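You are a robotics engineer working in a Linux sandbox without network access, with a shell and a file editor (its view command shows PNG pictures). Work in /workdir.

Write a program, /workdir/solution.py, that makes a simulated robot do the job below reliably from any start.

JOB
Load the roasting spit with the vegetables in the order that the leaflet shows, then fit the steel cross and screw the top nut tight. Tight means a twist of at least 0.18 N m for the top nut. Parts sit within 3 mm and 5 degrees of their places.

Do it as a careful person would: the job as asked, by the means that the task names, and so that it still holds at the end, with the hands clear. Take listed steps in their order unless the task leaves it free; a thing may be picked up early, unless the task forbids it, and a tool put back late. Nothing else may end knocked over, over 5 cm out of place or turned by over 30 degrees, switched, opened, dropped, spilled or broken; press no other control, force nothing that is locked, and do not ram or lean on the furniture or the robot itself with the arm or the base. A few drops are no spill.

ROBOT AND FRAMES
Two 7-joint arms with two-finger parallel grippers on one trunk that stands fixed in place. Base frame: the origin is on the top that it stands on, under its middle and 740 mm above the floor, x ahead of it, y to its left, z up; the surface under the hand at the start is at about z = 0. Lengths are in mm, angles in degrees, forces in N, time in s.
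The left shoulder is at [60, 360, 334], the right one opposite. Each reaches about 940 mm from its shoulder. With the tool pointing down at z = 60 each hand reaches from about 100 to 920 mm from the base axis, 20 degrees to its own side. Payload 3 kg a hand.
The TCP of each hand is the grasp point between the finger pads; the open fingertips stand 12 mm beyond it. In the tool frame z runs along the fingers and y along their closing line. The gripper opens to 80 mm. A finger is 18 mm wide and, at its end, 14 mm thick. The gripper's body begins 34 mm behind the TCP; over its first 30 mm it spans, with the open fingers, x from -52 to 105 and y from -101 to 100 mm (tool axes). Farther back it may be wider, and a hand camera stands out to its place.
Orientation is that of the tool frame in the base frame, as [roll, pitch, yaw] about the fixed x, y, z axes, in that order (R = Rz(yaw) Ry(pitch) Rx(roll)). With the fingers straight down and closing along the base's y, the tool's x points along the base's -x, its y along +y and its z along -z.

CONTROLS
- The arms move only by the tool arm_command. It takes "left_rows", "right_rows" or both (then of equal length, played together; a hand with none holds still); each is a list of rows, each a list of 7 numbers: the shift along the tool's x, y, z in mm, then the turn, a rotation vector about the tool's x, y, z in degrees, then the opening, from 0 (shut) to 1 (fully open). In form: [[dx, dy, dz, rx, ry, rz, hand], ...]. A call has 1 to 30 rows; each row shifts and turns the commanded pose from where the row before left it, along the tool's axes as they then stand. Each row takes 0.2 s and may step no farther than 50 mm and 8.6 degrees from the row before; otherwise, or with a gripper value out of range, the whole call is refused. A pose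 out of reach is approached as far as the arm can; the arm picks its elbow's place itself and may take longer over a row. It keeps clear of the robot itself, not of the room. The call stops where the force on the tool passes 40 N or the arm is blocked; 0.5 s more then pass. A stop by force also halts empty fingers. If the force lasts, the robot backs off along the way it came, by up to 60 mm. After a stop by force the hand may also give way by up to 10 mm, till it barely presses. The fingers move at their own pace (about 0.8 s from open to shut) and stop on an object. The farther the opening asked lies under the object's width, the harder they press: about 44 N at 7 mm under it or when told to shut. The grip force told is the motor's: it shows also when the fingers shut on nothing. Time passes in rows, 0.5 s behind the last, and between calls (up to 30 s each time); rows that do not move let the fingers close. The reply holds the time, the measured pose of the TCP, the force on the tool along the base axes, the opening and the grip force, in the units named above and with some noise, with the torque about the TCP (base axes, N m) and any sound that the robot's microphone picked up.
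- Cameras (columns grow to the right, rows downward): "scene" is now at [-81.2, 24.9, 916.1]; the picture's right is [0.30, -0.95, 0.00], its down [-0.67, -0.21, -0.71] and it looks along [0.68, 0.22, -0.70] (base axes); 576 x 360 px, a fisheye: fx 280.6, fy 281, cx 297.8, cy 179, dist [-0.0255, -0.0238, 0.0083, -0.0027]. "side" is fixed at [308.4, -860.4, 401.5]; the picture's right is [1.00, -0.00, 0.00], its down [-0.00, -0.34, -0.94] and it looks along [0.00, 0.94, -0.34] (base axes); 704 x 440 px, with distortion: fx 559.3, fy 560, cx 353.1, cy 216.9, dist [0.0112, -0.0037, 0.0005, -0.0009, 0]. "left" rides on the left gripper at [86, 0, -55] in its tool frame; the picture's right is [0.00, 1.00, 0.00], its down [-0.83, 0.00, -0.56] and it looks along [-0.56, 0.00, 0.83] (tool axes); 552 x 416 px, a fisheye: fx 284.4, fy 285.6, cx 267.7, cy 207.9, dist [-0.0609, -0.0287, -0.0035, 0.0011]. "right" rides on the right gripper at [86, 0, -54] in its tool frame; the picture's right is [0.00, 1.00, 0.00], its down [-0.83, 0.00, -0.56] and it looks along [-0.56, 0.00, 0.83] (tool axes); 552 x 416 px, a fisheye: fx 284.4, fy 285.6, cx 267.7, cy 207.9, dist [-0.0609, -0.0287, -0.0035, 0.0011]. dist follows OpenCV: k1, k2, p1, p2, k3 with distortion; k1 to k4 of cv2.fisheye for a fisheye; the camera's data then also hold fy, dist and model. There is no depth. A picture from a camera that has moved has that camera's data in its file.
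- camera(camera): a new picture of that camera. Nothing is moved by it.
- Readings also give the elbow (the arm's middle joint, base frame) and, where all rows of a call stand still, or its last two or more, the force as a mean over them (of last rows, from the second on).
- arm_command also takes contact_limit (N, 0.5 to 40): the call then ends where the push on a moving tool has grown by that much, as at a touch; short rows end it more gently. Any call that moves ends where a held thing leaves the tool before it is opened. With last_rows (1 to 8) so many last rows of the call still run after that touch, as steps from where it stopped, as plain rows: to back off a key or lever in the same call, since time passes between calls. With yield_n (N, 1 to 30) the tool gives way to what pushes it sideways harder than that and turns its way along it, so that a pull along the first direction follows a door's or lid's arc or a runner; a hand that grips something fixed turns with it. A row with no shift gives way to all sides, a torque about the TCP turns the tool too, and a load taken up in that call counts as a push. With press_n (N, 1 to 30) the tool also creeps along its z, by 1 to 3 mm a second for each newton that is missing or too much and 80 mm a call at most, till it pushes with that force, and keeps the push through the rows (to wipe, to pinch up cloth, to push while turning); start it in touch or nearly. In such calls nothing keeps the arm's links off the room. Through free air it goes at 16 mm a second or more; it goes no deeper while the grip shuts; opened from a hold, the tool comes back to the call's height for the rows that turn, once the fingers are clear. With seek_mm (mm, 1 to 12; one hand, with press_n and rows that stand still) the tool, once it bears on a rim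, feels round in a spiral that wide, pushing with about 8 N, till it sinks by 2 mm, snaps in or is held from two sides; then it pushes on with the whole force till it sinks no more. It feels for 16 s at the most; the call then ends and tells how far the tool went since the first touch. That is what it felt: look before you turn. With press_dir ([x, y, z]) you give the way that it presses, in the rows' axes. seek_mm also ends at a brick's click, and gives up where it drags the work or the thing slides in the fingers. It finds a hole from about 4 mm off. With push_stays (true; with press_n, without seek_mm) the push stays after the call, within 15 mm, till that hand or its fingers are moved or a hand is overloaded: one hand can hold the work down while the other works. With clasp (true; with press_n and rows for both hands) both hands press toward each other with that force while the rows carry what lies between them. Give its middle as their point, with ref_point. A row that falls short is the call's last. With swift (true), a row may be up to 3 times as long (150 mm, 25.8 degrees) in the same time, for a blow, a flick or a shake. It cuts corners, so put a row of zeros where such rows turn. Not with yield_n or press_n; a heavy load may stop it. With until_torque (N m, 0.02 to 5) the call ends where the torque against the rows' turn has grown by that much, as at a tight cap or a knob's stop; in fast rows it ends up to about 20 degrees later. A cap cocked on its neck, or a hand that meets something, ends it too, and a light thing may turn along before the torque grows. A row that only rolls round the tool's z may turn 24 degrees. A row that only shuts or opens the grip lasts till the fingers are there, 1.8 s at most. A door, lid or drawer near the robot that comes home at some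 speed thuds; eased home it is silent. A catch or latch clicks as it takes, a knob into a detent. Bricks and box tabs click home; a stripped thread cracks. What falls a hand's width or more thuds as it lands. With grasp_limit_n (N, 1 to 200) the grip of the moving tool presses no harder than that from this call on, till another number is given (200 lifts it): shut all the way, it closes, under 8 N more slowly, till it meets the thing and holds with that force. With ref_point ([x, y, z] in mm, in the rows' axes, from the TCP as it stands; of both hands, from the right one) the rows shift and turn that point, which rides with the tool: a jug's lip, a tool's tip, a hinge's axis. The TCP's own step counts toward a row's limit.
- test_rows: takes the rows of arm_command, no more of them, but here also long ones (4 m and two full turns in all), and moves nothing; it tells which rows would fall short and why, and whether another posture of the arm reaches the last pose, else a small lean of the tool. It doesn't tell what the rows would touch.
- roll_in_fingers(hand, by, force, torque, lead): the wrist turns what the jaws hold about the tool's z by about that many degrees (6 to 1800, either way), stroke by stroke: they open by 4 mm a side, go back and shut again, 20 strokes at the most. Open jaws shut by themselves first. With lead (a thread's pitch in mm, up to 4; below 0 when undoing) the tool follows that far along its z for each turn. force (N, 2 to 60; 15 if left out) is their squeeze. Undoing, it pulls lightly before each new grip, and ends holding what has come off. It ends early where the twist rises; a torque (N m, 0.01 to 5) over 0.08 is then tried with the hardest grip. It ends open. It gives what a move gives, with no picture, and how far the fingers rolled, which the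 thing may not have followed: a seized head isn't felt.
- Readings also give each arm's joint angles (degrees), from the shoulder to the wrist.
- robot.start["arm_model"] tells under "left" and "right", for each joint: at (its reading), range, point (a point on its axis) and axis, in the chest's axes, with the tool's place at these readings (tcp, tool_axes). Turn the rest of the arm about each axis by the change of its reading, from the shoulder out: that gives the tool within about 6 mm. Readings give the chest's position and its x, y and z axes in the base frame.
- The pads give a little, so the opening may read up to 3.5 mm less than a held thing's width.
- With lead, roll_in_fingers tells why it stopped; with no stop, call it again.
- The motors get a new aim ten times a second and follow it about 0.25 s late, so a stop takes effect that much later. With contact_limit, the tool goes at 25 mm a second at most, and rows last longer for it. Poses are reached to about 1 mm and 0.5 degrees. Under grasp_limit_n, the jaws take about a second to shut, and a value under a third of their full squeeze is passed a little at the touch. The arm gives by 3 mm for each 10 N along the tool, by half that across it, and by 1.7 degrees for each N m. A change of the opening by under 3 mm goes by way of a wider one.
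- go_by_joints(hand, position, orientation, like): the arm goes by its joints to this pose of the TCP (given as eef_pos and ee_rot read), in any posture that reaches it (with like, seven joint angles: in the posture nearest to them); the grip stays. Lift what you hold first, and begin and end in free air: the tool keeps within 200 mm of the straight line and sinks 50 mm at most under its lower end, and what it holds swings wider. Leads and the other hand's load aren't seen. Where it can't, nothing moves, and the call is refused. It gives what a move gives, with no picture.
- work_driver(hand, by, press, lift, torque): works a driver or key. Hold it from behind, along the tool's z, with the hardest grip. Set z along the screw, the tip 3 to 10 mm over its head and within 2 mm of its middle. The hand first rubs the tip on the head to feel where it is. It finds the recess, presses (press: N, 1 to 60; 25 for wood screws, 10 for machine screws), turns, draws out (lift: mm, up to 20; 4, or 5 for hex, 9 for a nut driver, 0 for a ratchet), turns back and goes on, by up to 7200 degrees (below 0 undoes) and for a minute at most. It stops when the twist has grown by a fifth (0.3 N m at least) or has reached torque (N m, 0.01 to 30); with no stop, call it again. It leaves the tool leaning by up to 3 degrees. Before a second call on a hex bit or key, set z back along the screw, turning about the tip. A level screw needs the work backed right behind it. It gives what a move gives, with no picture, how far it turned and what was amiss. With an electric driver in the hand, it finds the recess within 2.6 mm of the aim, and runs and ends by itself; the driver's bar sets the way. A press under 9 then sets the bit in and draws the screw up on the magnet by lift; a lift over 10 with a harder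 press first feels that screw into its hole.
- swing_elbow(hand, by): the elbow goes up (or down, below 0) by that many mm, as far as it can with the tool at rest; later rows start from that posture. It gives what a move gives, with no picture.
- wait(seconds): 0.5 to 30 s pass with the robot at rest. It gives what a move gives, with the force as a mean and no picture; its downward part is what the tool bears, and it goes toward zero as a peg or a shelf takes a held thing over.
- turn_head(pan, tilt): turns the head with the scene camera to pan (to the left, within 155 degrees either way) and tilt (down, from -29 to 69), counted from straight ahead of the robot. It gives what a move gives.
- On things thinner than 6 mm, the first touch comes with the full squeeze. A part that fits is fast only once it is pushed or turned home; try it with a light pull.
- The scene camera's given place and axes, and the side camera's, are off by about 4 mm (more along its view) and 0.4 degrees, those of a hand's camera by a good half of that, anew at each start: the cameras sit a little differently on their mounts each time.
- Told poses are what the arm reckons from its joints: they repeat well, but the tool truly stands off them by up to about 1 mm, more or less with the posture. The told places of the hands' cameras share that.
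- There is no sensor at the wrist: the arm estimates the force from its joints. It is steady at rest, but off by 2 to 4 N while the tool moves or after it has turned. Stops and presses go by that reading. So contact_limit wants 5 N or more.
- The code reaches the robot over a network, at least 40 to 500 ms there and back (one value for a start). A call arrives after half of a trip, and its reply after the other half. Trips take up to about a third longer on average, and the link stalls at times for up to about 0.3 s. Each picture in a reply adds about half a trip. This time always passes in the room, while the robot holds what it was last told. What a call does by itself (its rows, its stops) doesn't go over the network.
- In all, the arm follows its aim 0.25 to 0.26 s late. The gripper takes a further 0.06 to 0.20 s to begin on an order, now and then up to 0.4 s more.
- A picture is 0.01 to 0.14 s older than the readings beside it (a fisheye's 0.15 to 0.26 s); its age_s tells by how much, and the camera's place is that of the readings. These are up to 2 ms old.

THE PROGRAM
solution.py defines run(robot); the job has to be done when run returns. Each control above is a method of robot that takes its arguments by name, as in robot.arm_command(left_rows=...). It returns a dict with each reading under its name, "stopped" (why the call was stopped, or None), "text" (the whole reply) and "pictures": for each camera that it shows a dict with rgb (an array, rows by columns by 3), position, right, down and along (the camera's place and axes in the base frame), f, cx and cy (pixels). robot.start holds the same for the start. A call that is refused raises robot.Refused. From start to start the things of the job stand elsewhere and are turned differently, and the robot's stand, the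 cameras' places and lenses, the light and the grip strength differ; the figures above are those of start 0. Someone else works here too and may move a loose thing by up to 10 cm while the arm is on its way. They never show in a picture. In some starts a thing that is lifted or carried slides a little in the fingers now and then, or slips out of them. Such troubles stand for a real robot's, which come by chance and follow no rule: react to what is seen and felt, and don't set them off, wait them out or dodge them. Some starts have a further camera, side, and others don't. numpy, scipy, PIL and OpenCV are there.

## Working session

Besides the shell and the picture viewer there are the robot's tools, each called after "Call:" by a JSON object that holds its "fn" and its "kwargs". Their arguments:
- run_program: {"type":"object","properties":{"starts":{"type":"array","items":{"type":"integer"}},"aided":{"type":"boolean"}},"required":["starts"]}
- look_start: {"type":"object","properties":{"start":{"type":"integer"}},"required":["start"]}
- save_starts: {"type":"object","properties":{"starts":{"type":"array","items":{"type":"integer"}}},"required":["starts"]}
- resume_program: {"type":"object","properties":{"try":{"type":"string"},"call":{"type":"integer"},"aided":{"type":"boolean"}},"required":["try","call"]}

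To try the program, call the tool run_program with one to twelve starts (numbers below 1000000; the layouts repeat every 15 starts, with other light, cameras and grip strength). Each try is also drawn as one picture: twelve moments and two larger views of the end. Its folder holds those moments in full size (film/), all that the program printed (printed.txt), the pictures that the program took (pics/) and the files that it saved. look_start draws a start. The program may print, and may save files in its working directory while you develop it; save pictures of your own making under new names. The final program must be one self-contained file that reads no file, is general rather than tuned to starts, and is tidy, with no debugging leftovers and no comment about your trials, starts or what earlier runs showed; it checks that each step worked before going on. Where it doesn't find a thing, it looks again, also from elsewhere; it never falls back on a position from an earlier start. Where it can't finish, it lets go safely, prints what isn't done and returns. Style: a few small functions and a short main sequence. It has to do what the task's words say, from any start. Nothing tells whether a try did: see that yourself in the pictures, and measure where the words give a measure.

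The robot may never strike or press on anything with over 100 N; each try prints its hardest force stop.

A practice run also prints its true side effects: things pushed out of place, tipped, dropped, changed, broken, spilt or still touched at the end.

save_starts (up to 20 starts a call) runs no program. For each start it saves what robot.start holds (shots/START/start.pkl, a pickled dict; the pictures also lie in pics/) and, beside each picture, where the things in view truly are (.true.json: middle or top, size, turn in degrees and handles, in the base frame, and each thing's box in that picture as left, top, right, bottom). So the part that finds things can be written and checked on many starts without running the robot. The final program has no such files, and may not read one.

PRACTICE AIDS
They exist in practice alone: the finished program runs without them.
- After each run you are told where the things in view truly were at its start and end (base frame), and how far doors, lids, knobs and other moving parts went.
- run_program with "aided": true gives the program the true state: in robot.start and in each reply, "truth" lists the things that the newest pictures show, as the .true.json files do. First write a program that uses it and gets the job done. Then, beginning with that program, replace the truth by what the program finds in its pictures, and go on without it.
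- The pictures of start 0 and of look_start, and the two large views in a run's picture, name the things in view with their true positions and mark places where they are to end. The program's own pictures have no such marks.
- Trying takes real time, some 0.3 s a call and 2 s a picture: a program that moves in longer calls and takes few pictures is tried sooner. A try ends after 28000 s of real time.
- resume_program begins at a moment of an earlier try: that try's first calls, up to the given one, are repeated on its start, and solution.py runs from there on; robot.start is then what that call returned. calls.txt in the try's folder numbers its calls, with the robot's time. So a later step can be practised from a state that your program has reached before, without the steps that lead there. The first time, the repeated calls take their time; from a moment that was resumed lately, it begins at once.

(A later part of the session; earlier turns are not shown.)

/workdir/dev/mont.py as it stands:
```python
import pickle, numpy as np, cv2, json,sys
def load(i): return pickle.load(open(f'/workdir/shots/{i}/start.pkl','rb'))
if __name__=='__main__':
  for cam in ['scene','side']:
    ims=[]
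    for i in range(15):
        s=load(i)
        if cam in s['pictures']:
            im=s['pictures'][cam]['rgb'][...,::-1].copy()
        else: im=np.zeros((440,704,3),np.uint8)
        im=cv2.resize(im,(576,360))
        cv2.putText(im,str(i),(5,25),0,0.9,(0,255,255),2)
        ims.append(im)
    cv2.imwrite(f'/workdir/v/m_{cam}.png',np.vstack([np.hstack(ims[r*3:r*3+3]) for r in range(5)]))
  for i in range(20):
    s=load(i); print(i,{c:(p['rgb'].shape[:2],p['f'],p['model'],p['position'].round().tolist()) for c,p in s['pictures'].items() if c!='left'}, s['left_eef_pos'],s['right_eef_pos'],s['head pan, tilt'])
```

View /workdir/v/a.png

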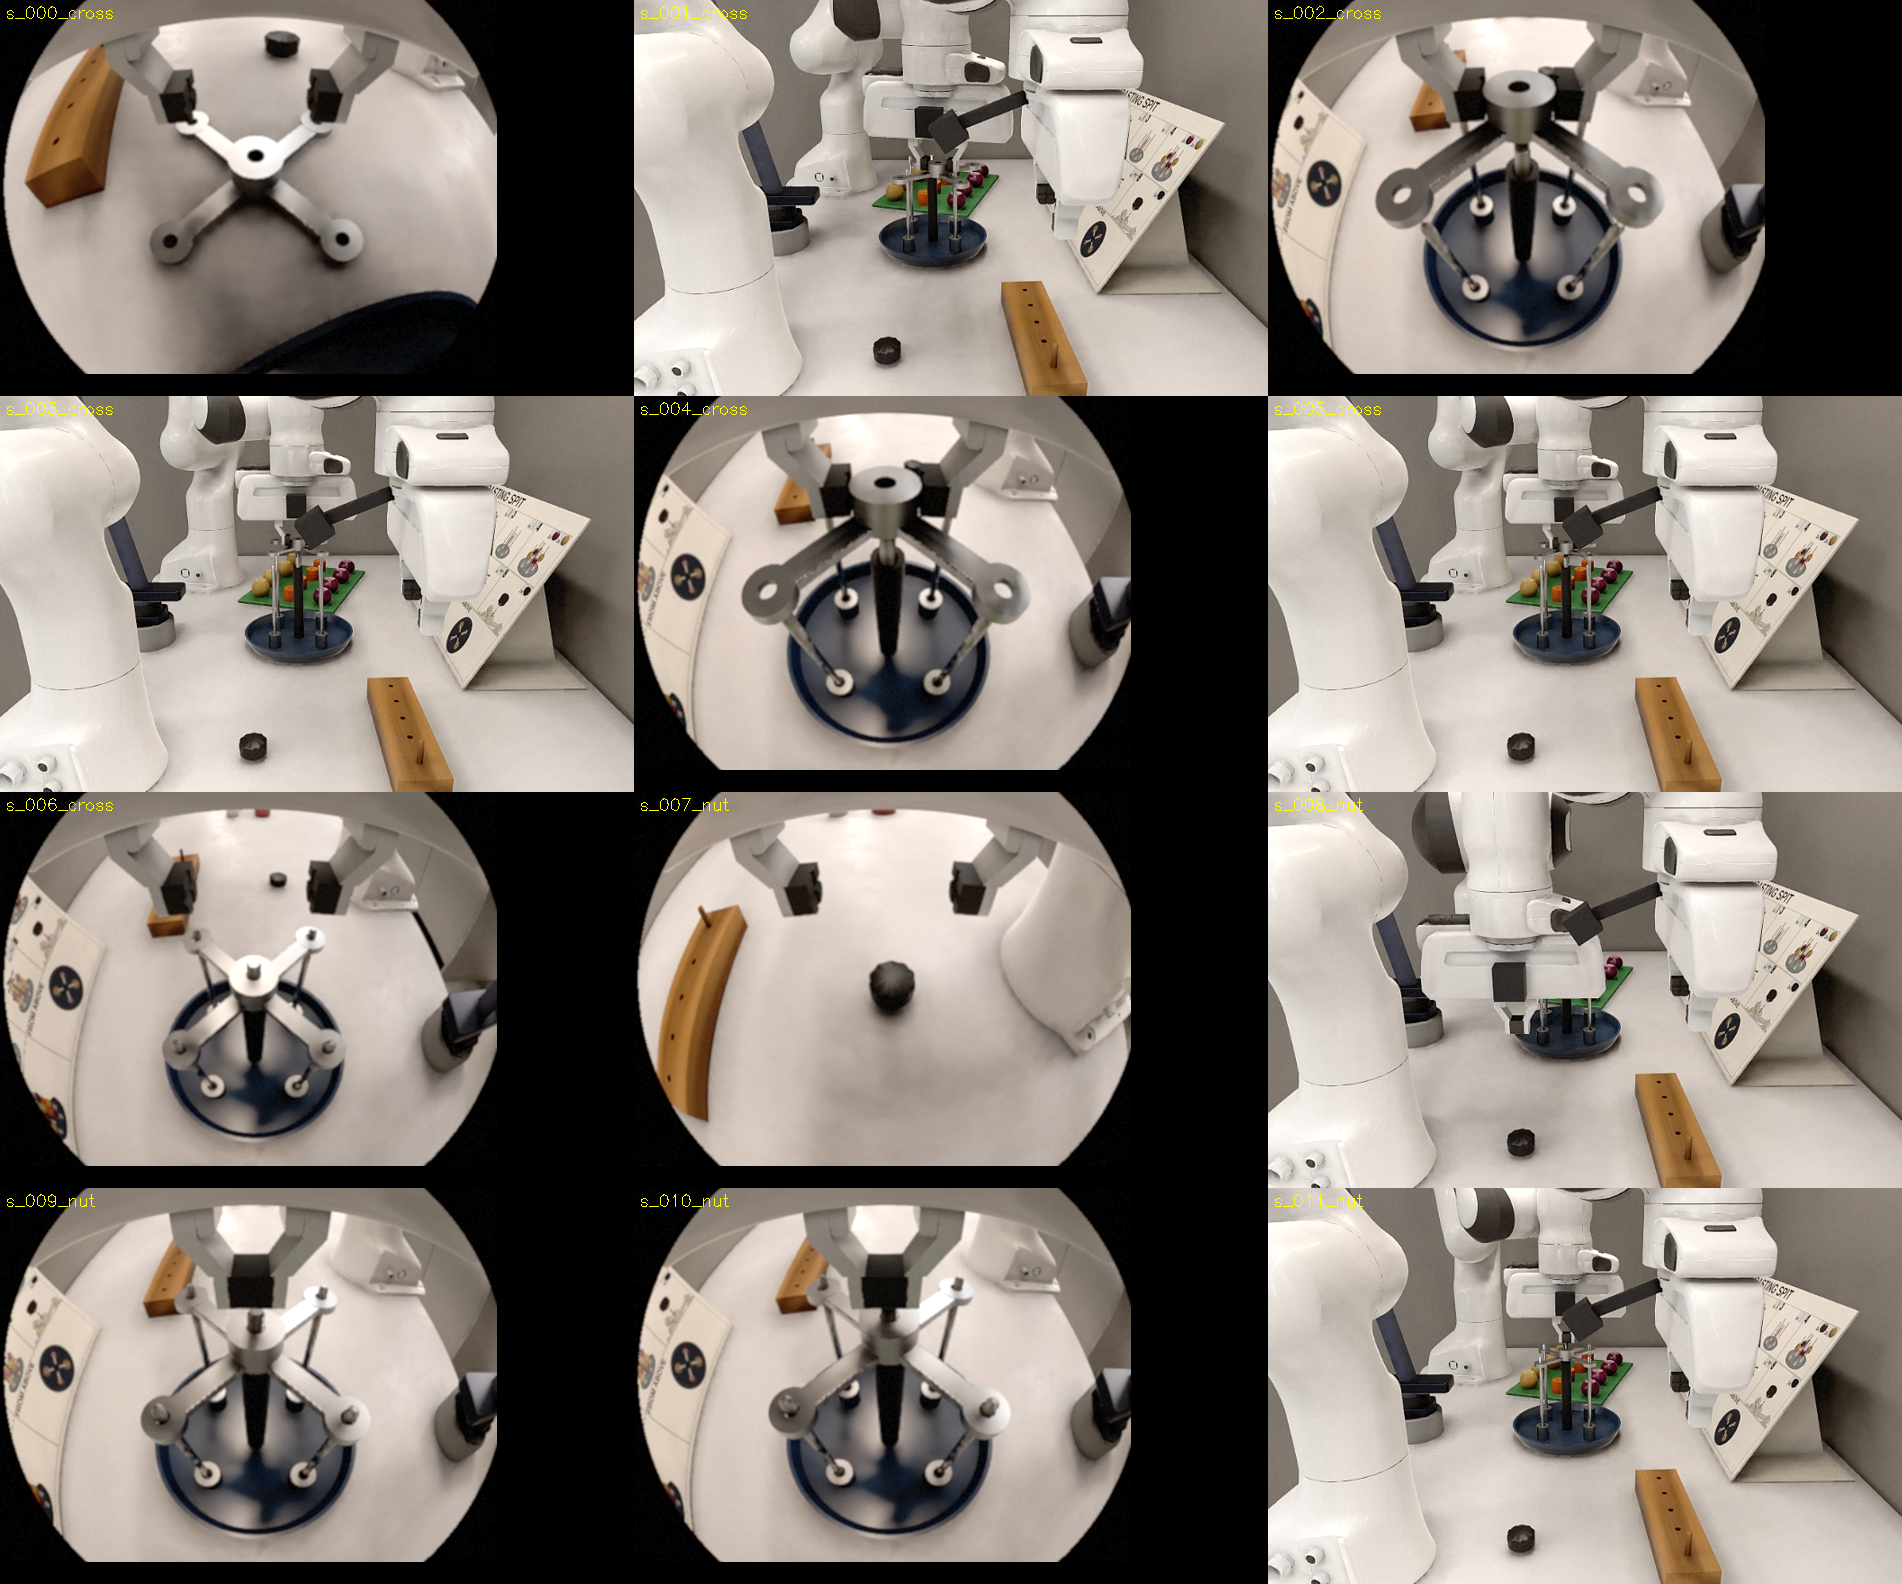

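```bash
cd /workdir && ls . dev runs && cat dev/lib1.py && cat dev/cam.py && cat dev/kin.py
```

```text
.:
dev
pics
runs
shots
solution.py
start0
v

dev:
ba1.py
ba2.py
c0.npy
cam.py
e1.py
e2.py
e3.py
e4.py
e5.py
kin.py
lib0.py
lib1.py
mont.py
rod.py
show.py
tt.py

runs:
002_start0
003_start0
004_start0
005_start0
006_start0
import numpy as np, cv2, pickle, time
from scipy.spatial.transform import Rotation as Rot
np.set_printoptions(precision=2, suppress=True, linewidth=160)
def Rz(a): return Rot.from_euler('z',a,degrees=True).as_matrix()
def Ry(a): return Rot.from_euler('y',a,degrees=True).as_matrix()
def Rx(a): return Rot.from_euler('x',a,degrees=True).as_matrix()
DOWN=np.diag([-1.,1,-1])
def att(yaw=0,tilt=0):
    "fingers point toward azimuth yaw, tilt from straight down; tilt>0 puts camera under"
    return Rz(yaw)@Ry(-tilt)@DOWN
CAM=np.array([86,0,-55.]); CAMDIR=np.array([-0.564,0,0.826])
class B:
    def __init__(s,robot):
        s.r=robot; s.last=robot.start; s.n=0; s.log=[]
    def pose(s,h):
        return np.array(s.last[h+'_eef_pos']), Rot.from_euler('xyz',s.last[h+'_ee_rot'],degrees=True).as_matrix()
    def move(s,h,p=None,R=None,g=1.0,step=45,astep=8,**kw):
        p0,R0=s.pose(h)
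        p=p0 if p is None else np.array(p,float); R=R0 if R is None else R
        rv=Rot.from_matrix(R0.T@R).as_rotvec(degrees=True)
        n=int(max(1,np.ceil(np.linalg.norm(p-p0)/step),np.ceil(np.linalg.norm(rv)/astep)))
        rows=[];Rc=R0
        for i in range(n):
            rows.append([*map(float,Rc.T@(p-p0)/n),*map(float,rv/n),g]); Rc=Rc@Rot.from_rotvec(rv/n,degrees=True).as_matrix()
        for i in range(0,n,30):
            t=time.time()
            s.last=s.r.arm_command(**{h+'_rows':rows[i:i+30]},**kw)
            if s.last['stopped']: break
        p1,R1=s.pose(h)
        print(h,'move',p,'err',p1-p,'ang %.2f'%np.degrees(Rot.from_matrix(R1.T@R).magnitude()),'F',s.last[h+'_force'],'w',s.last[h+'_gripper_width'],'q',s.last[h+'_joint angles'],s.last['stopped'],'t',s.last['clock'],'real %.1f'%(time.time()-t))
        return s.last
    def look(s,h,target,dist,R,name):
        p=np.array(target)-R@(CAM+dist*CAMDIR)
        s.move(h,p,R); return s.snap(h,name)
    def snap(s,cam,name):
        r=s.r.camera(camera=cam)
        d={k:v for k,v in s.last.items() if k!='pictures'}
        d.update({k:v for k,v in r.items() if k!='pictures'})
        d['pic']=dict(r['pictures'][cam]); d['cam']=cam
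        pickle.dump(d,open(f's_{s.n:03d}_{name}.pkl','wb')); s.n+=1
        return r
class Pic:
    def __init__(s,f,corr=np.zeros(6)):
        s.d=pickle.load(open(f,'rb')) if isinstance(f,str) else {'pic':f}; p=s.p=s.d['pic']; s.rgb=p['rgb']; s.set(corr)
    def set(s,c):
        p=s.p; A=np.array([p['right'],p['down'],p['along']]).T; u,_,v=np.linalg.svd(A); A=u@v
        s.pos=np.array(p['position'])+A@c[:3]; s.A=A@Rot.from_rotvec(c[3:6],degrees=True).as_matrix()
        e=c[6:] if len(c)>6 else np.zeros(5)
        s.f=np.array([p['f']+e[0],p['fy']+e[0]+e[4]]); s.c=np.array([p['cx']+e[1],p['cy']+e[2]]); s.k=np.array(p['dist'],float).copy(); s.k[0]+=e[3]/100
    def proj(s,X):
        v=(np.asarray(X,float)-s.pos)@s.A; r=np.hypot(v[...,0],v[...,1])+1e-9
        if s.p['model']!='fisheye':
            x=v[...,:2]/v[...,2:]; r2=(x**2).sum(-1,keepdims=True); return x*(1+s.k[0]*r2+s.k[1]*r2**2)*s.f+s.c
        t=np.arctan2(r,v[...,2]); t2=t*t
        td=t*(1+t2*(s.k[0]+t2*(s.k[1]+t2*(s.k[2]+t2*s.k[3]))))
        return v[...,:2]*(td/r)[...,None]*s.f+s.c
    def ray(s,px):
        x=(np.asarray(px,float)-s.c)/s.f; td=np.linalg.norm(x,axis=-1)+1e-9; t=td.copy()
        if s.p['model']!='fisheye':
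            x=x/(1+s.k[0]*td**2)[...,None]; v=np.concatenate([x,np.ones_like(x[...,:1])],-1); return v/np.linalg.norm(v,axis=-1,keepdims=True)@s.A.T
        for _ in range(20):
            t2=t*t; t=td/(1+t2*(s.k[0]+t2*(s.k[1]+t2*(s.k[2]+t2*s.k[3]))))
        return np.concatenate([x*(np.sin(t)/td)[...,None],np.cos(t)[...,None]],-1)@s.A.T
    def onz(s,px,z):
        r=s.ray(px); return s.pos+r*((z-s.pos[2])/r[...,2])[...,None]
    def ortho(s,c,half,res,u=(0,-1,0),v=(-1,0,0)):
        g=np.arange(-half,half+res/2,res); X=np.array(c,float)+g[None,:,None]*np.array(u)+g[:,None,None]*np.array(v)
        m=s.proj(X).astype(np.float32); return cv2.remap(s.rgb,m[...,0],m[...,1],cv2.INTER_CUBIC)
def nice(im,g=0.75): return (255*np.clip(im[...,::-1]/np.percentile(im,99.5),0,1)**g).astype(np.uint8).copy()
def rodview(p,a,b,r,span=8,res=.2):
    a=np.array(a,float);b=np.array(b,float)
    n=np.cross(b-a,p.pos-a); n/=np.linalg.norm(n)
    t=np.linspace(0,1,100); u=np.arange(-span-r,span+r+res/2,res)
    X=a+t[:,None,None]*(b-a)+u[None,:,None]*n; m=p.proj(X).astype(np.float32)
    im=cv2.remap(p.rgb.astype(np.float32),m[...,0],m[...,1],cv2.INTER_CUBIC)
    g=np.linalg.norm(np.gradient(cv2.GaussianBlur(im,(0,0),1.5),axis=1),axis=2); k=int(round(2*r/res))
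    E=np.sqrt(np.sqrt(g[:,k:]*g[:,:-k])); W=E.shape[1]; i=np.arange(W)
    idx=np.rint(i[:,None,None]*(1-t)+i[None,:,None]*t).astype(int)
    S=E[np.arange(100),idx].mean(2); i0,i1=np.unravel_index(S.argmax(),S.shape)
    v=nice(im); 
    for o in(0,k): cv2.line(v,(int(i0+o),0),(int(i1+o),99),(0,0,255),1)
    return a+n*(i0*res-span),b+n*(i1*res-span),cv2.resize(np.hstack([nice(im),v])[::-1],None,fx=1.5,fy=3)
def rod(ps,a,b,r,ims=[]):
    N=[];d=[]
    for p in ps:
        A,B,v=rodview(p,a,b,r); ims.append(v); n=np.cross(B-A,p.pos-A); n/=np.linalg.norm(n); N.append(n); d.append(n@A)
    N=np.array(N);d=np.array(d)
    return [np.r_[np.linalg.lstsq(N[:,:2],d-N[:,2]*z,rcond=None)[0],z] for z in(a[2],b[2])]
C0=np.array([-0.73,0.16,0.34,-0.23,0.24,-0.12])
def truth(r,*names):
    for t in r.get('truth',[]):
        if t['name'] in names or not names: print('   T',t['name'],t['centre'],t['tilt'],t['foot_top_z'])
def pic(b,name,h='right'):
    b.last=b.r.wait(seconds=0.5)
    r=b.snap(h,name); p=Pic(r['pictures'][h],C0); p.r=r
    t,R=b.pose(h); p.pos=p.pos-np.array([0.05,0.72,0.2]); return p
def fine(b,p,R,g,**kw):
    b.move('right',p,R,g,**kw)
    for i in range(2):
        if np.linalg.norm(b.pose('right')[0]-p)>0.3: b.move('right',p,R,g)
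def grip(b,g,**kw):
    b.last=b.r.arm_command(right_rows=[[0,0,0,0,0,0,g]],**kw); print('grip',b.last['right_gripper_width'],b.last['right_grasp_force'],b.last['right_force'],b.pose('right')[0],b.last['clock'],[k+': '+str(v) for k,v in b.last.items() if k not in b.r.start and 'allow' not in k])
PAN=np.array([282.2,-10.35])
SOCK=[PAN+58*np.array([np.cos(a),np.sin(a)]) for a in np.radians(-0.73+45+90*np.arange(4))]
class B2(B):
    def __init__(s,r):
        super().__init__(r); s.cmd={h:s.pose(h) for h in('left','right')}
    def move(s,h,p=None,R=None,g=1.0,step=45,astep=8,**kw):
        p0,R0=s.cmd[h]
        p=p0 if p is None else np.array(p,float); R=R0 if R is None else R
        rv=Rot.from_matrix(R0.T@R).as_rotvec(degrees=True)
        n=int(max(1,np.ceil(np.linalg.norm(p-p0)/step),np.ceil(np.linalg.norm(rv)/astep)))
        rows=[];Rc=R0
        for i in range(n):
            rows.append([*map(float,Rc.T@(p-p0)/n),*map(float,rv/n),g]); Rc=Rc@Rot.from_rotvec(rv/n,degrees=True).as_matrix()
        for i in range(0,n,30):
            s.last=s.r.arm_command(**{h+'_rows':rows[i:i+30]},**kw)
            if s.last['stopped']: break
        p1,R1=s.pose(h)
        s.cmd[h]=(p,R)
        if s.last['stopped']:
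            d=(p-p0)/np.linalg.norm(p-p0); s.cmd[h]=(p0+d*(d@(p1-p0)),R)
        if np.linalg.norm(p1-s.cmd[h][0])>3: s.cmd[h]=(p1,R1); print('RESYNC')
        extra(s.last)
        print(h,'move',p,'err',p1-p,'ang',Rot.from_matrix(R1@R.T).as_rotvec(degrees=True),'F',s.last[h+'_force'],'w',s.last[h+'_gripper_width'],(s.last['stopped'] or '')[:60],'t',s.last['clock'],s.last.get('heard',''))
        return s.last

def extra(r):
    for l in r['text'].split('\n'):
        k=l.split(':')[0]
        if not any(w in k for w in('clock','eef_pos','ee_rot','_force','mean force','_moment','_width','joint angles','_elbow','chest','head pan','allow a turn')): print('   >>',l)
import numpy as np, pickle, cv2, glob
from scipy.spatial.transform import Rotation as Rot
np.set_printoptions(precision=2, suppress=True, linewidth=160)
class Pic:
    def __init__(s,f,corr=np.zeros(6)):
        s.d=pickle.load(open(f,'rb')) if isinstance(f,str) else {'pic':f}; p=s.p=s.d['pic']; s.rgb=p['rgb']; s.set(corr)
    def set(s,c):
        p=s.p; A=np.array([p['right'],p['down'],p['along']]).T; u,_,v=np.linalg.svd(A); A=u@v
        s.pos=np.array(p['position'])+A@c[:3]; s.A=A@Rot.from_rotvec(c[3:6],degrees=True).as_matrix()
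        e=c[6:] if len(c)>6 else np.zeros(5)
        s.f=np.array([p['f']+e[0],p['fy']+e[0]+e[4]]); s.c=np.array([p['cx']+e[1],p['cy']+e[2]]); s.k=np.array(p['dist'],float).copy(); s.k[0]+=e[3]/100
    def proj(s,X):
        v=(np.asarray(X,float)-s.pos)@s.A; r=np.hypot(v[...,0],v[...,1])+1e-9
        if s.p['model']!='fisheye':
            x=v[...,:2]/v[...,2:]; r2=(x**2).sum(-1,keepdims=True); return x*(1+s.k[0]*r2+s.k[1]*r2**2)*s.f+s.c
        t=np.arctan2(r,v[...,2]); t2=t*t
        td=t*(1+t2*(s.k[0]+t2*(s.k[1]+t2*(s.k[2]+t2*s.k[3]))))
        return v[...,:2]*(td/r)[...,None]*s.f+s.c
    def ray(s,px):
        x=(np.asarray(px,float)-s.c)/s.f; td=np.linalg.norm(x,axis=-1)+1e-9; t=td.copy()
        if s.p['model']!='fisheye':
            x=x/(1+s.k[0]*td**2)[...,None]; v=np.concatenate([x,np.ones_like(x[...,:1])],-1); return v/np.linalg.norm(v,axis=-1,keepdims=True)@s.A.T
        for _ in range(20):
            t2=t*t; t=td/(1+t2*(s.k[0]+t2*(s.k[1]+t2*(s.k[2]+t2*s.k[3]))))
        return np.concatenate([x*(np.sin(t)/td)[...,None],np.cos(t)[...,None]],-1)@s.A.T
    def onz(s,px,z):
        r=s.ray(px); return s.pos+r*((z-s.pos[2])/r[...,2])[...,None]
    def ortho(s,c,half,res,u=(0,-1,0),v=(-1,0,0)):
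        g=np.arange(-half,half+res/2,res); X=np.array(c,float)+g[None,:,None]*np.array(u)+g[:,None,None]*np.array(v)
        m=s.proj(X).astype(np.float32); return cv2.remap(s.rgb,m[...,0],m[...,1],cv2.INTER_CUBIC)
def nice(im,g=0.75): return (255*np.clip(im[...,::-1]/np.percentile(im,99.5),0,1)**g).astype(np.uint8).copy()
def grid(im,half,res,step=10):
    im=im.copy()
    for k in np.arange(-(half//step)*step,half+1e-6,step):
        i=int(round((k+half)/res)); 
        for j in np.arange(-(half//step)*step,half+1e-6,step):
            cv2.circle(im,(i,int(round((j+half)/res))),1,(0,255,0) if k and j else (0,0,255),-1)
    return im
def tile(ims,c,o='/workdir/v/a.png'):
    H=max(i.shape[0] for i in ims);W=max(i.shape[1] for i in ims); r=-(-len(ims)//c)
    out=np.zeros((H*r,W*c,3),np.uint8)
    for k,i in enumerate(ims): out[k//c*H:k//c*H+i.shape[0],k%c*W:k%c*W+i.shape[1]]=i
    cv2.imwrite(o,out)
import sys; sys.path.insert(0,'/workdir/dev')
from lib0 import *
from mont import load
from scipy.optimize import least_squares
S=load(0)
class Arm:
    def __init__(s,h,S=S):
        m=S['arm_model'][h]; A=np.array(S['chest axes']); c=np.array(S['chest position'])
        s.q0=np.array(m['at']); s.rng=np.array(m['range']); s.pt=c+np.array(m['point'])@A; s.ax=np.array(m['axis'])@A; s.ax/=np.linalg.norm(s.ax,axis=1)[:,None]
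        s.tcp=c+np.array(m['tcp'])@A; s.R=(np.array(m['tool_axes'])@A).T
    def fk(s,q):
        R=np.eye(3); t=np.zeros(3); pts=[]; axs=[]
        Rs=Rot.from_rotvec(s.ax*(q-s.q0)[:,None],degrees=True).as_matrix()
        for i in range(7):
            pts.append(R@s.pt[i]+t); axs.append(R@s.ax[i])
            t=t+R@(s.pt[i]-Rs[i]@s.pt[i]); R=R@Rs[i]
        return R@s.tcp+t,R@s.R,np.array(pts),np.array(axs)
    def ik(s,p,R,q,q3=None,margin=0):
        def f(q):
            a,b,_,_=s.fk(q); return np.r_[a-p,5*Rot.from_matrix(b@R.T).as_rotvec(degrees=True),0 if q3 is None else q[2]-q3]
        lo,hi=s.rng[:,0]+margin,s.rng[:,1]-margin
        r=least_squares(f,np.clip(q,lo+.1,hi-.1),bounds=(lo,hi),max_nfev=60); return r.x,np.linalg.norm(r.fun)
if __name__=='__main__':
    a=Arm('left')
    for z in(25,100,200):
      for r in (145,170,200,230,260,290,330):
        out=[]
        for t in(0,-10,-20,-25,-30,-35,-40,-45):
            q,e=a.ik(np.array([60+r,360,z]),att(0,t),np.array([0,-10,0,160,0,50,0.]),0)
            out.append('%4.0f/%3.0f/%3.0f%s'%(q[1],q[3],q[5],'*' if e>1 else ' '))
        print(z,r,*out)
    print()
    for t in (0,-15,-25):
     for r in (145,170,200,230,260):
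      for q3 in (0,30,60,90,110,130,150):
        best=min((a.ik(np.array([60+r,360,25]),att(0,t),np.array(s,float),q3) for s in([-40,-20,q3,165,60,20,0],[-20,-80,q3,165,80,80,0])),key=lambda x:x[1])
        if best[1]<1: print(t,r,best[0].round(), a.fk(best[0])[2][3:5].round().tolist())
```

```bash
cd /workdir && cat dev/e5.py dev/rod.py dev/ba2.py dev/show.py dev/tt.py dev/mont.py
```

```text
def lgrip(b,g,**kw):
    b.last=b.r.arm_command(left_rows=[[0,0,0,0,0,0,g]],**kw); print('grip',b.last['left_gripper_width'],b.last['left_grasp_force'],b.last['left_force'],b.pose('left')[0]); extra(b.last)
def run(robot):
    b=B2(robot); h='right'
    b.move(h,[324,30,215],att(180),.7)
    b.move(h,[190,220,215],att(70),.8); print(b.last['text'])
    b.move(h,[400,-100,250],att(70),.8)
    b.move(h,[400,-450,250],att(0),.8)
    h='left'; off=np.array([1.2,.6]); P=PAN+off
    C=np.array([294.9,-192.3])+off
    # eyes at 31.5 deg + k*90
    ya=31.5+45-180
    b.move(h,[400,100,260],att(-45),.6)
    b.move(h,[*C,230],att(ya),.6); b.move(h,[*C,60],att(ya),.6); b.snap(h,'cross')
    b.move(h,[*C,19],att(ya),.6); lgrip(b,0); b.move(h,[*C,215],None,0)
    b.snap('side','cross')
    b.move(h,[*P,215],att(-90.73),0); b.move(h,[*P,199],None,0); robot.wait(seconds=.5); b.snap(h,'cross'); b.snap('side','cross')
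    for z in range(196,163,-3):
        b.move(h,[*P,z],None,0,step=1.5,contact_limit=8)
        if b.last['stopped'] or b.last['left_force'][2]>10: break
    b.snap(h,'cross');b.snap('side','cross')
    lgrip(b,.6); b.move(h,[*P,230],None,.6); truth(b.snap(h,'cross'))
    N=np.array([233.6,-336])+off
    b.move(h,[*N,230],att(-90),.7); b.move(h,[*N,60],None,.7); robot.wait(seconds=.5);b.snap(h,'nut'); b.move(h,[*N,14],None,.7); lgrip(b,0)
    b.move(h,[*N,215],None,0); b.snap('side','nut'); b.move(h,[*P,215],None,0); b.move(h,[*P,195],None,0); robot.wait(seconds=.5); b.snap(h,'nut')
    b.move(h,[*P,180],None,0,step=1,contact_limit=5); b.snap(h,'nut'); b.snap('side','nut')
import sys; sys.path.insert(0,'/workdir/dev')
from cam import *
def rodview(p,a,b,r,span=8,res=.2):
    a=np.array(a,float);b=np.array(b,float)
    n=np.cross(b-a,p.pos-a); n/=np.linalg.norm(n)
    t=np.linspace(0,1,100); u=np.arange(-span-r,span+r+res/2,res)
    X=a+t[:,None,None]*(b-a)+u[None,:,None]*n; m=p.proj(X).astype(np.float32)
    im=cv2.remap(p.rgb.astype(np.float32),m[...,0],m[...,1],cv2.INTER_CUBIC)
    g=np.linalg.norm(np.gradient(cv2.GaussianBlur(im,(0,0),1.5),axis=1),axis=2); k=int(round(2*r/res))
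    E=np.sqrt(np.sqrt(g[:,k:]*g[:,:-k])); W=E.shape[1]; i=np.arange(W)
    idx=np.rint(i[:,None,None]*(1-t)+i[None,:,None]*t).astype(int)
    S=E[np.arange(100),idx].mean(2); i0,i1=np.unravel_index(S.argmax(),S.shape)
    v=nice(im); 
    for o in(0,k): cv2.line(v,(int(i0+o),0),(int(i1+o),99),(0,0,255),1)
    return a+n*(i0*res-span),b+n*(i1*res-span),cv2.resize(np.hstack([nice(im),v])[::-1],None,fx=1.5,fy=3)
def rod(ps,a,b,r,ims=[]):
    N=[];d=[]
    for p in ps:
        A,B,v=rodview(p,a,b,r); ims.append(v); n=np.cross(B-A,p.pos-A); n/=np.linalg.norm(n); N.append(n); d.append(n@A)
    N=np.array(N);d=np.array(d)
    return [np.r_[np.linalg.lstsq(N[:,:2],d-N[:,2]*z,rcond=None)[0],z] for z in(a[2],b[2])]
if __name__=='__main__':
    c=np.load('/workdir/dev/c0.npy')
    ps=[Pic(f,c) for f in sorted(glob.glob('/workdir/runs/002_start0/s_00[356]*.pkl'))]; ims=[]
    for s in[(423,-229),(424,-269),(425,-309),(427,-349)]:
        print(rod(ps,[*s,40],[*s,150],3,ims))
    tile(ims,3)
from ba1 import *
c=np.load('/workdir/dev/c0.npy')
for p in P: p.set(c)
def fitring(views,c0,r0,spans=(6,4,2,1.5),sign=0,fixz=False):
    x=np.r_[c0,r0]
    for sp in spans:
        obs=[]
        for p in views:
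            e,m=edges(p,x[:3]+x[3]*U,U,sp,sign); obs.append((p,e[m>0.008]))
        f=lambda x:np.concatenate([np.linalg.norm(p.onz(e,x[2])-x[:3],axis=1)-x[3] for p,e in obs])
        r=least_squares(f,x,loss='cauchy',f_scale=.3); x=r.x
    return x,np.median(abs(r.fun)).round(2)
if __name__=='__main__':
  V=P[11:17]
  print('hubhole',fitring(V,[293,-193,22],4.5,sign=1))
  ims=[]
  for i in(12,13,14,15):
    ims.append(grid(nice(P[i].ortho([293,-193,6],80,.25)),80,.25))
  tile(ims,2)
  ims=[]
  ims.append(grid(nice(P[10].ortho([282.2,-9.6,160],30,.1,(1,0,0),(0,0,-1))),30,.1,5))
  ims.append(grid(nice(P[11].ortho([282.2,-9.6,20],30,.1,(1,0,0),(0,0,-1))),30,.1,5))
  s=socks([282.24,-9.63,-.73,58,38.2])
  ims.append(grid(nice(P[10].ortho(s[2],15,.05)),15,.05,1))
  ims.append(grid(nice(P[18].ortho([233,-335,22],30,.1)),30,.1,5))
  ims.append(grid(nice(P[11].ortho([293,-193,22],30,.1)),30,.1,5))
  q=Pic('/workdir/runs/002_start0/s_005_rack.pkl',c)
  ims.append(grid(nice(q.ortho([427,-395,169],15,.05),.4),15,.05,1))
  tile(ims,3,'/workdir/v/b.png')
#!/usr/bin/env python3
import sys,pickle,glob,cv2,numpy as np,argparse,os
ap=argparse.ArgumentParser(); ap.add_argument('files',nargs='+'); ap.add_argument('-s',type=float,default=1.5); ap.add_argument('-c',type=int,default=2); ap.add_argument('-o',default='/workdir/v/a.png'); ap.add_argument('--crop',type=int,nargs=4)
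a=ap.parse_args()
ims=[]
for f in a.files:
    if f.endswith('.pkl'):
        d=pickle.load(open(f,'rb')); im=d['pic']['rgb'][...,::-1]; hand=d['cam'] in('left','right')
    else: im=cv2.imread(f); hand=f.endswith('left.png') or f.endswith('right.png')
    if a.crop: im=im[a.crop[1]:a.crop[3],a.crop[0]:a.crop[2]]
    if hand: im=im[::-1,::-1]
    im=(255*np.clip(im/np.percentile(im,99.5),0,1)**0.75).astype(np.uint8)
    im=cv2.resize(im,None,fx=a.s,fy=a.s,interpolation=cv2.INTER_CUBIC)
    cv2.putText(im,os.path.basename(f)[:-4],(5,18),0,0.55,(0,255,255),1)
    ims.append(im)
H=max(i.shape[0] for i in ims);W=max(i.shape[1] for i in ims)
c=min(a.c,len(ims)); r=-(-len(ims)//c)
out=np.zeros((H*r,W*c,3),np.uint8)
for k,i in enumerate(ims): out[k//c*H:k//c*H+i.shape[0],k%c*W:k%c*W+i.shape[1]]=i
cv2.imwrite(a.o,out)
import json,glob
def things(i):
    out={}
    for f in glob.glob(f'/workdir/shots/{i}/pics/*.true.json'):
        for t in json.load(open(f))['things']:
            out[(t['name'],tuple(t.get('centre',t.get('top',[]))))]=t
    return list(out.values())
if __name__=='__main__':
  for i in range(20):
    print('start',i)
    T=things(i)
    for n in sorted({t['name'] for t in T}):
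        L=[t for t in T if t['name']==n]
        print('  ',n,L[0]['size'],[([int(x) for x in t['centre']],t['yaw'],t['tilt']) for t in L], {k for t in L for k in t}-{'name','centre','size','yaw','tilt','foot_top_z','box'} or '')
import pickle, numpy as np, cv2, json,sys
def load(i): return pickle.load(open(f'/workdir/shots/{i}/start.pkl','rb'))
if __name__=='__main__':
  for cam in ['scene','side']:
    ims=[]
    for i in range(15):
        s=load(i)
        if cam in s['pictures']:
            im=s['pictures'][cam]['rgb'][...,::-1].copy()
        else: im=np.zeros((440,704,3),np.uint8)
        im=cv2.resize(im,(576,360))
        cv2.putText(im,str(i),(5,25),0,0.9,(0,255,255),2)
        ims.append(im)
    cv2.imwrite(f'/workdir/v/m_{cam}.png',np.vstack([np.hstack(ims[r*3:r*3+3]) for r in range(5)]))
  for i in range(20):
    s=load(i); print(i,{c:(p['rgb'].shape[:2],p['f'],p['model'],p['position'].round().tolist()) for c,p in s['pictures'].items() if c!='left'}, s['left_eef_pos'],s['right_eef_pos'],s['head pan, tilt'])
```

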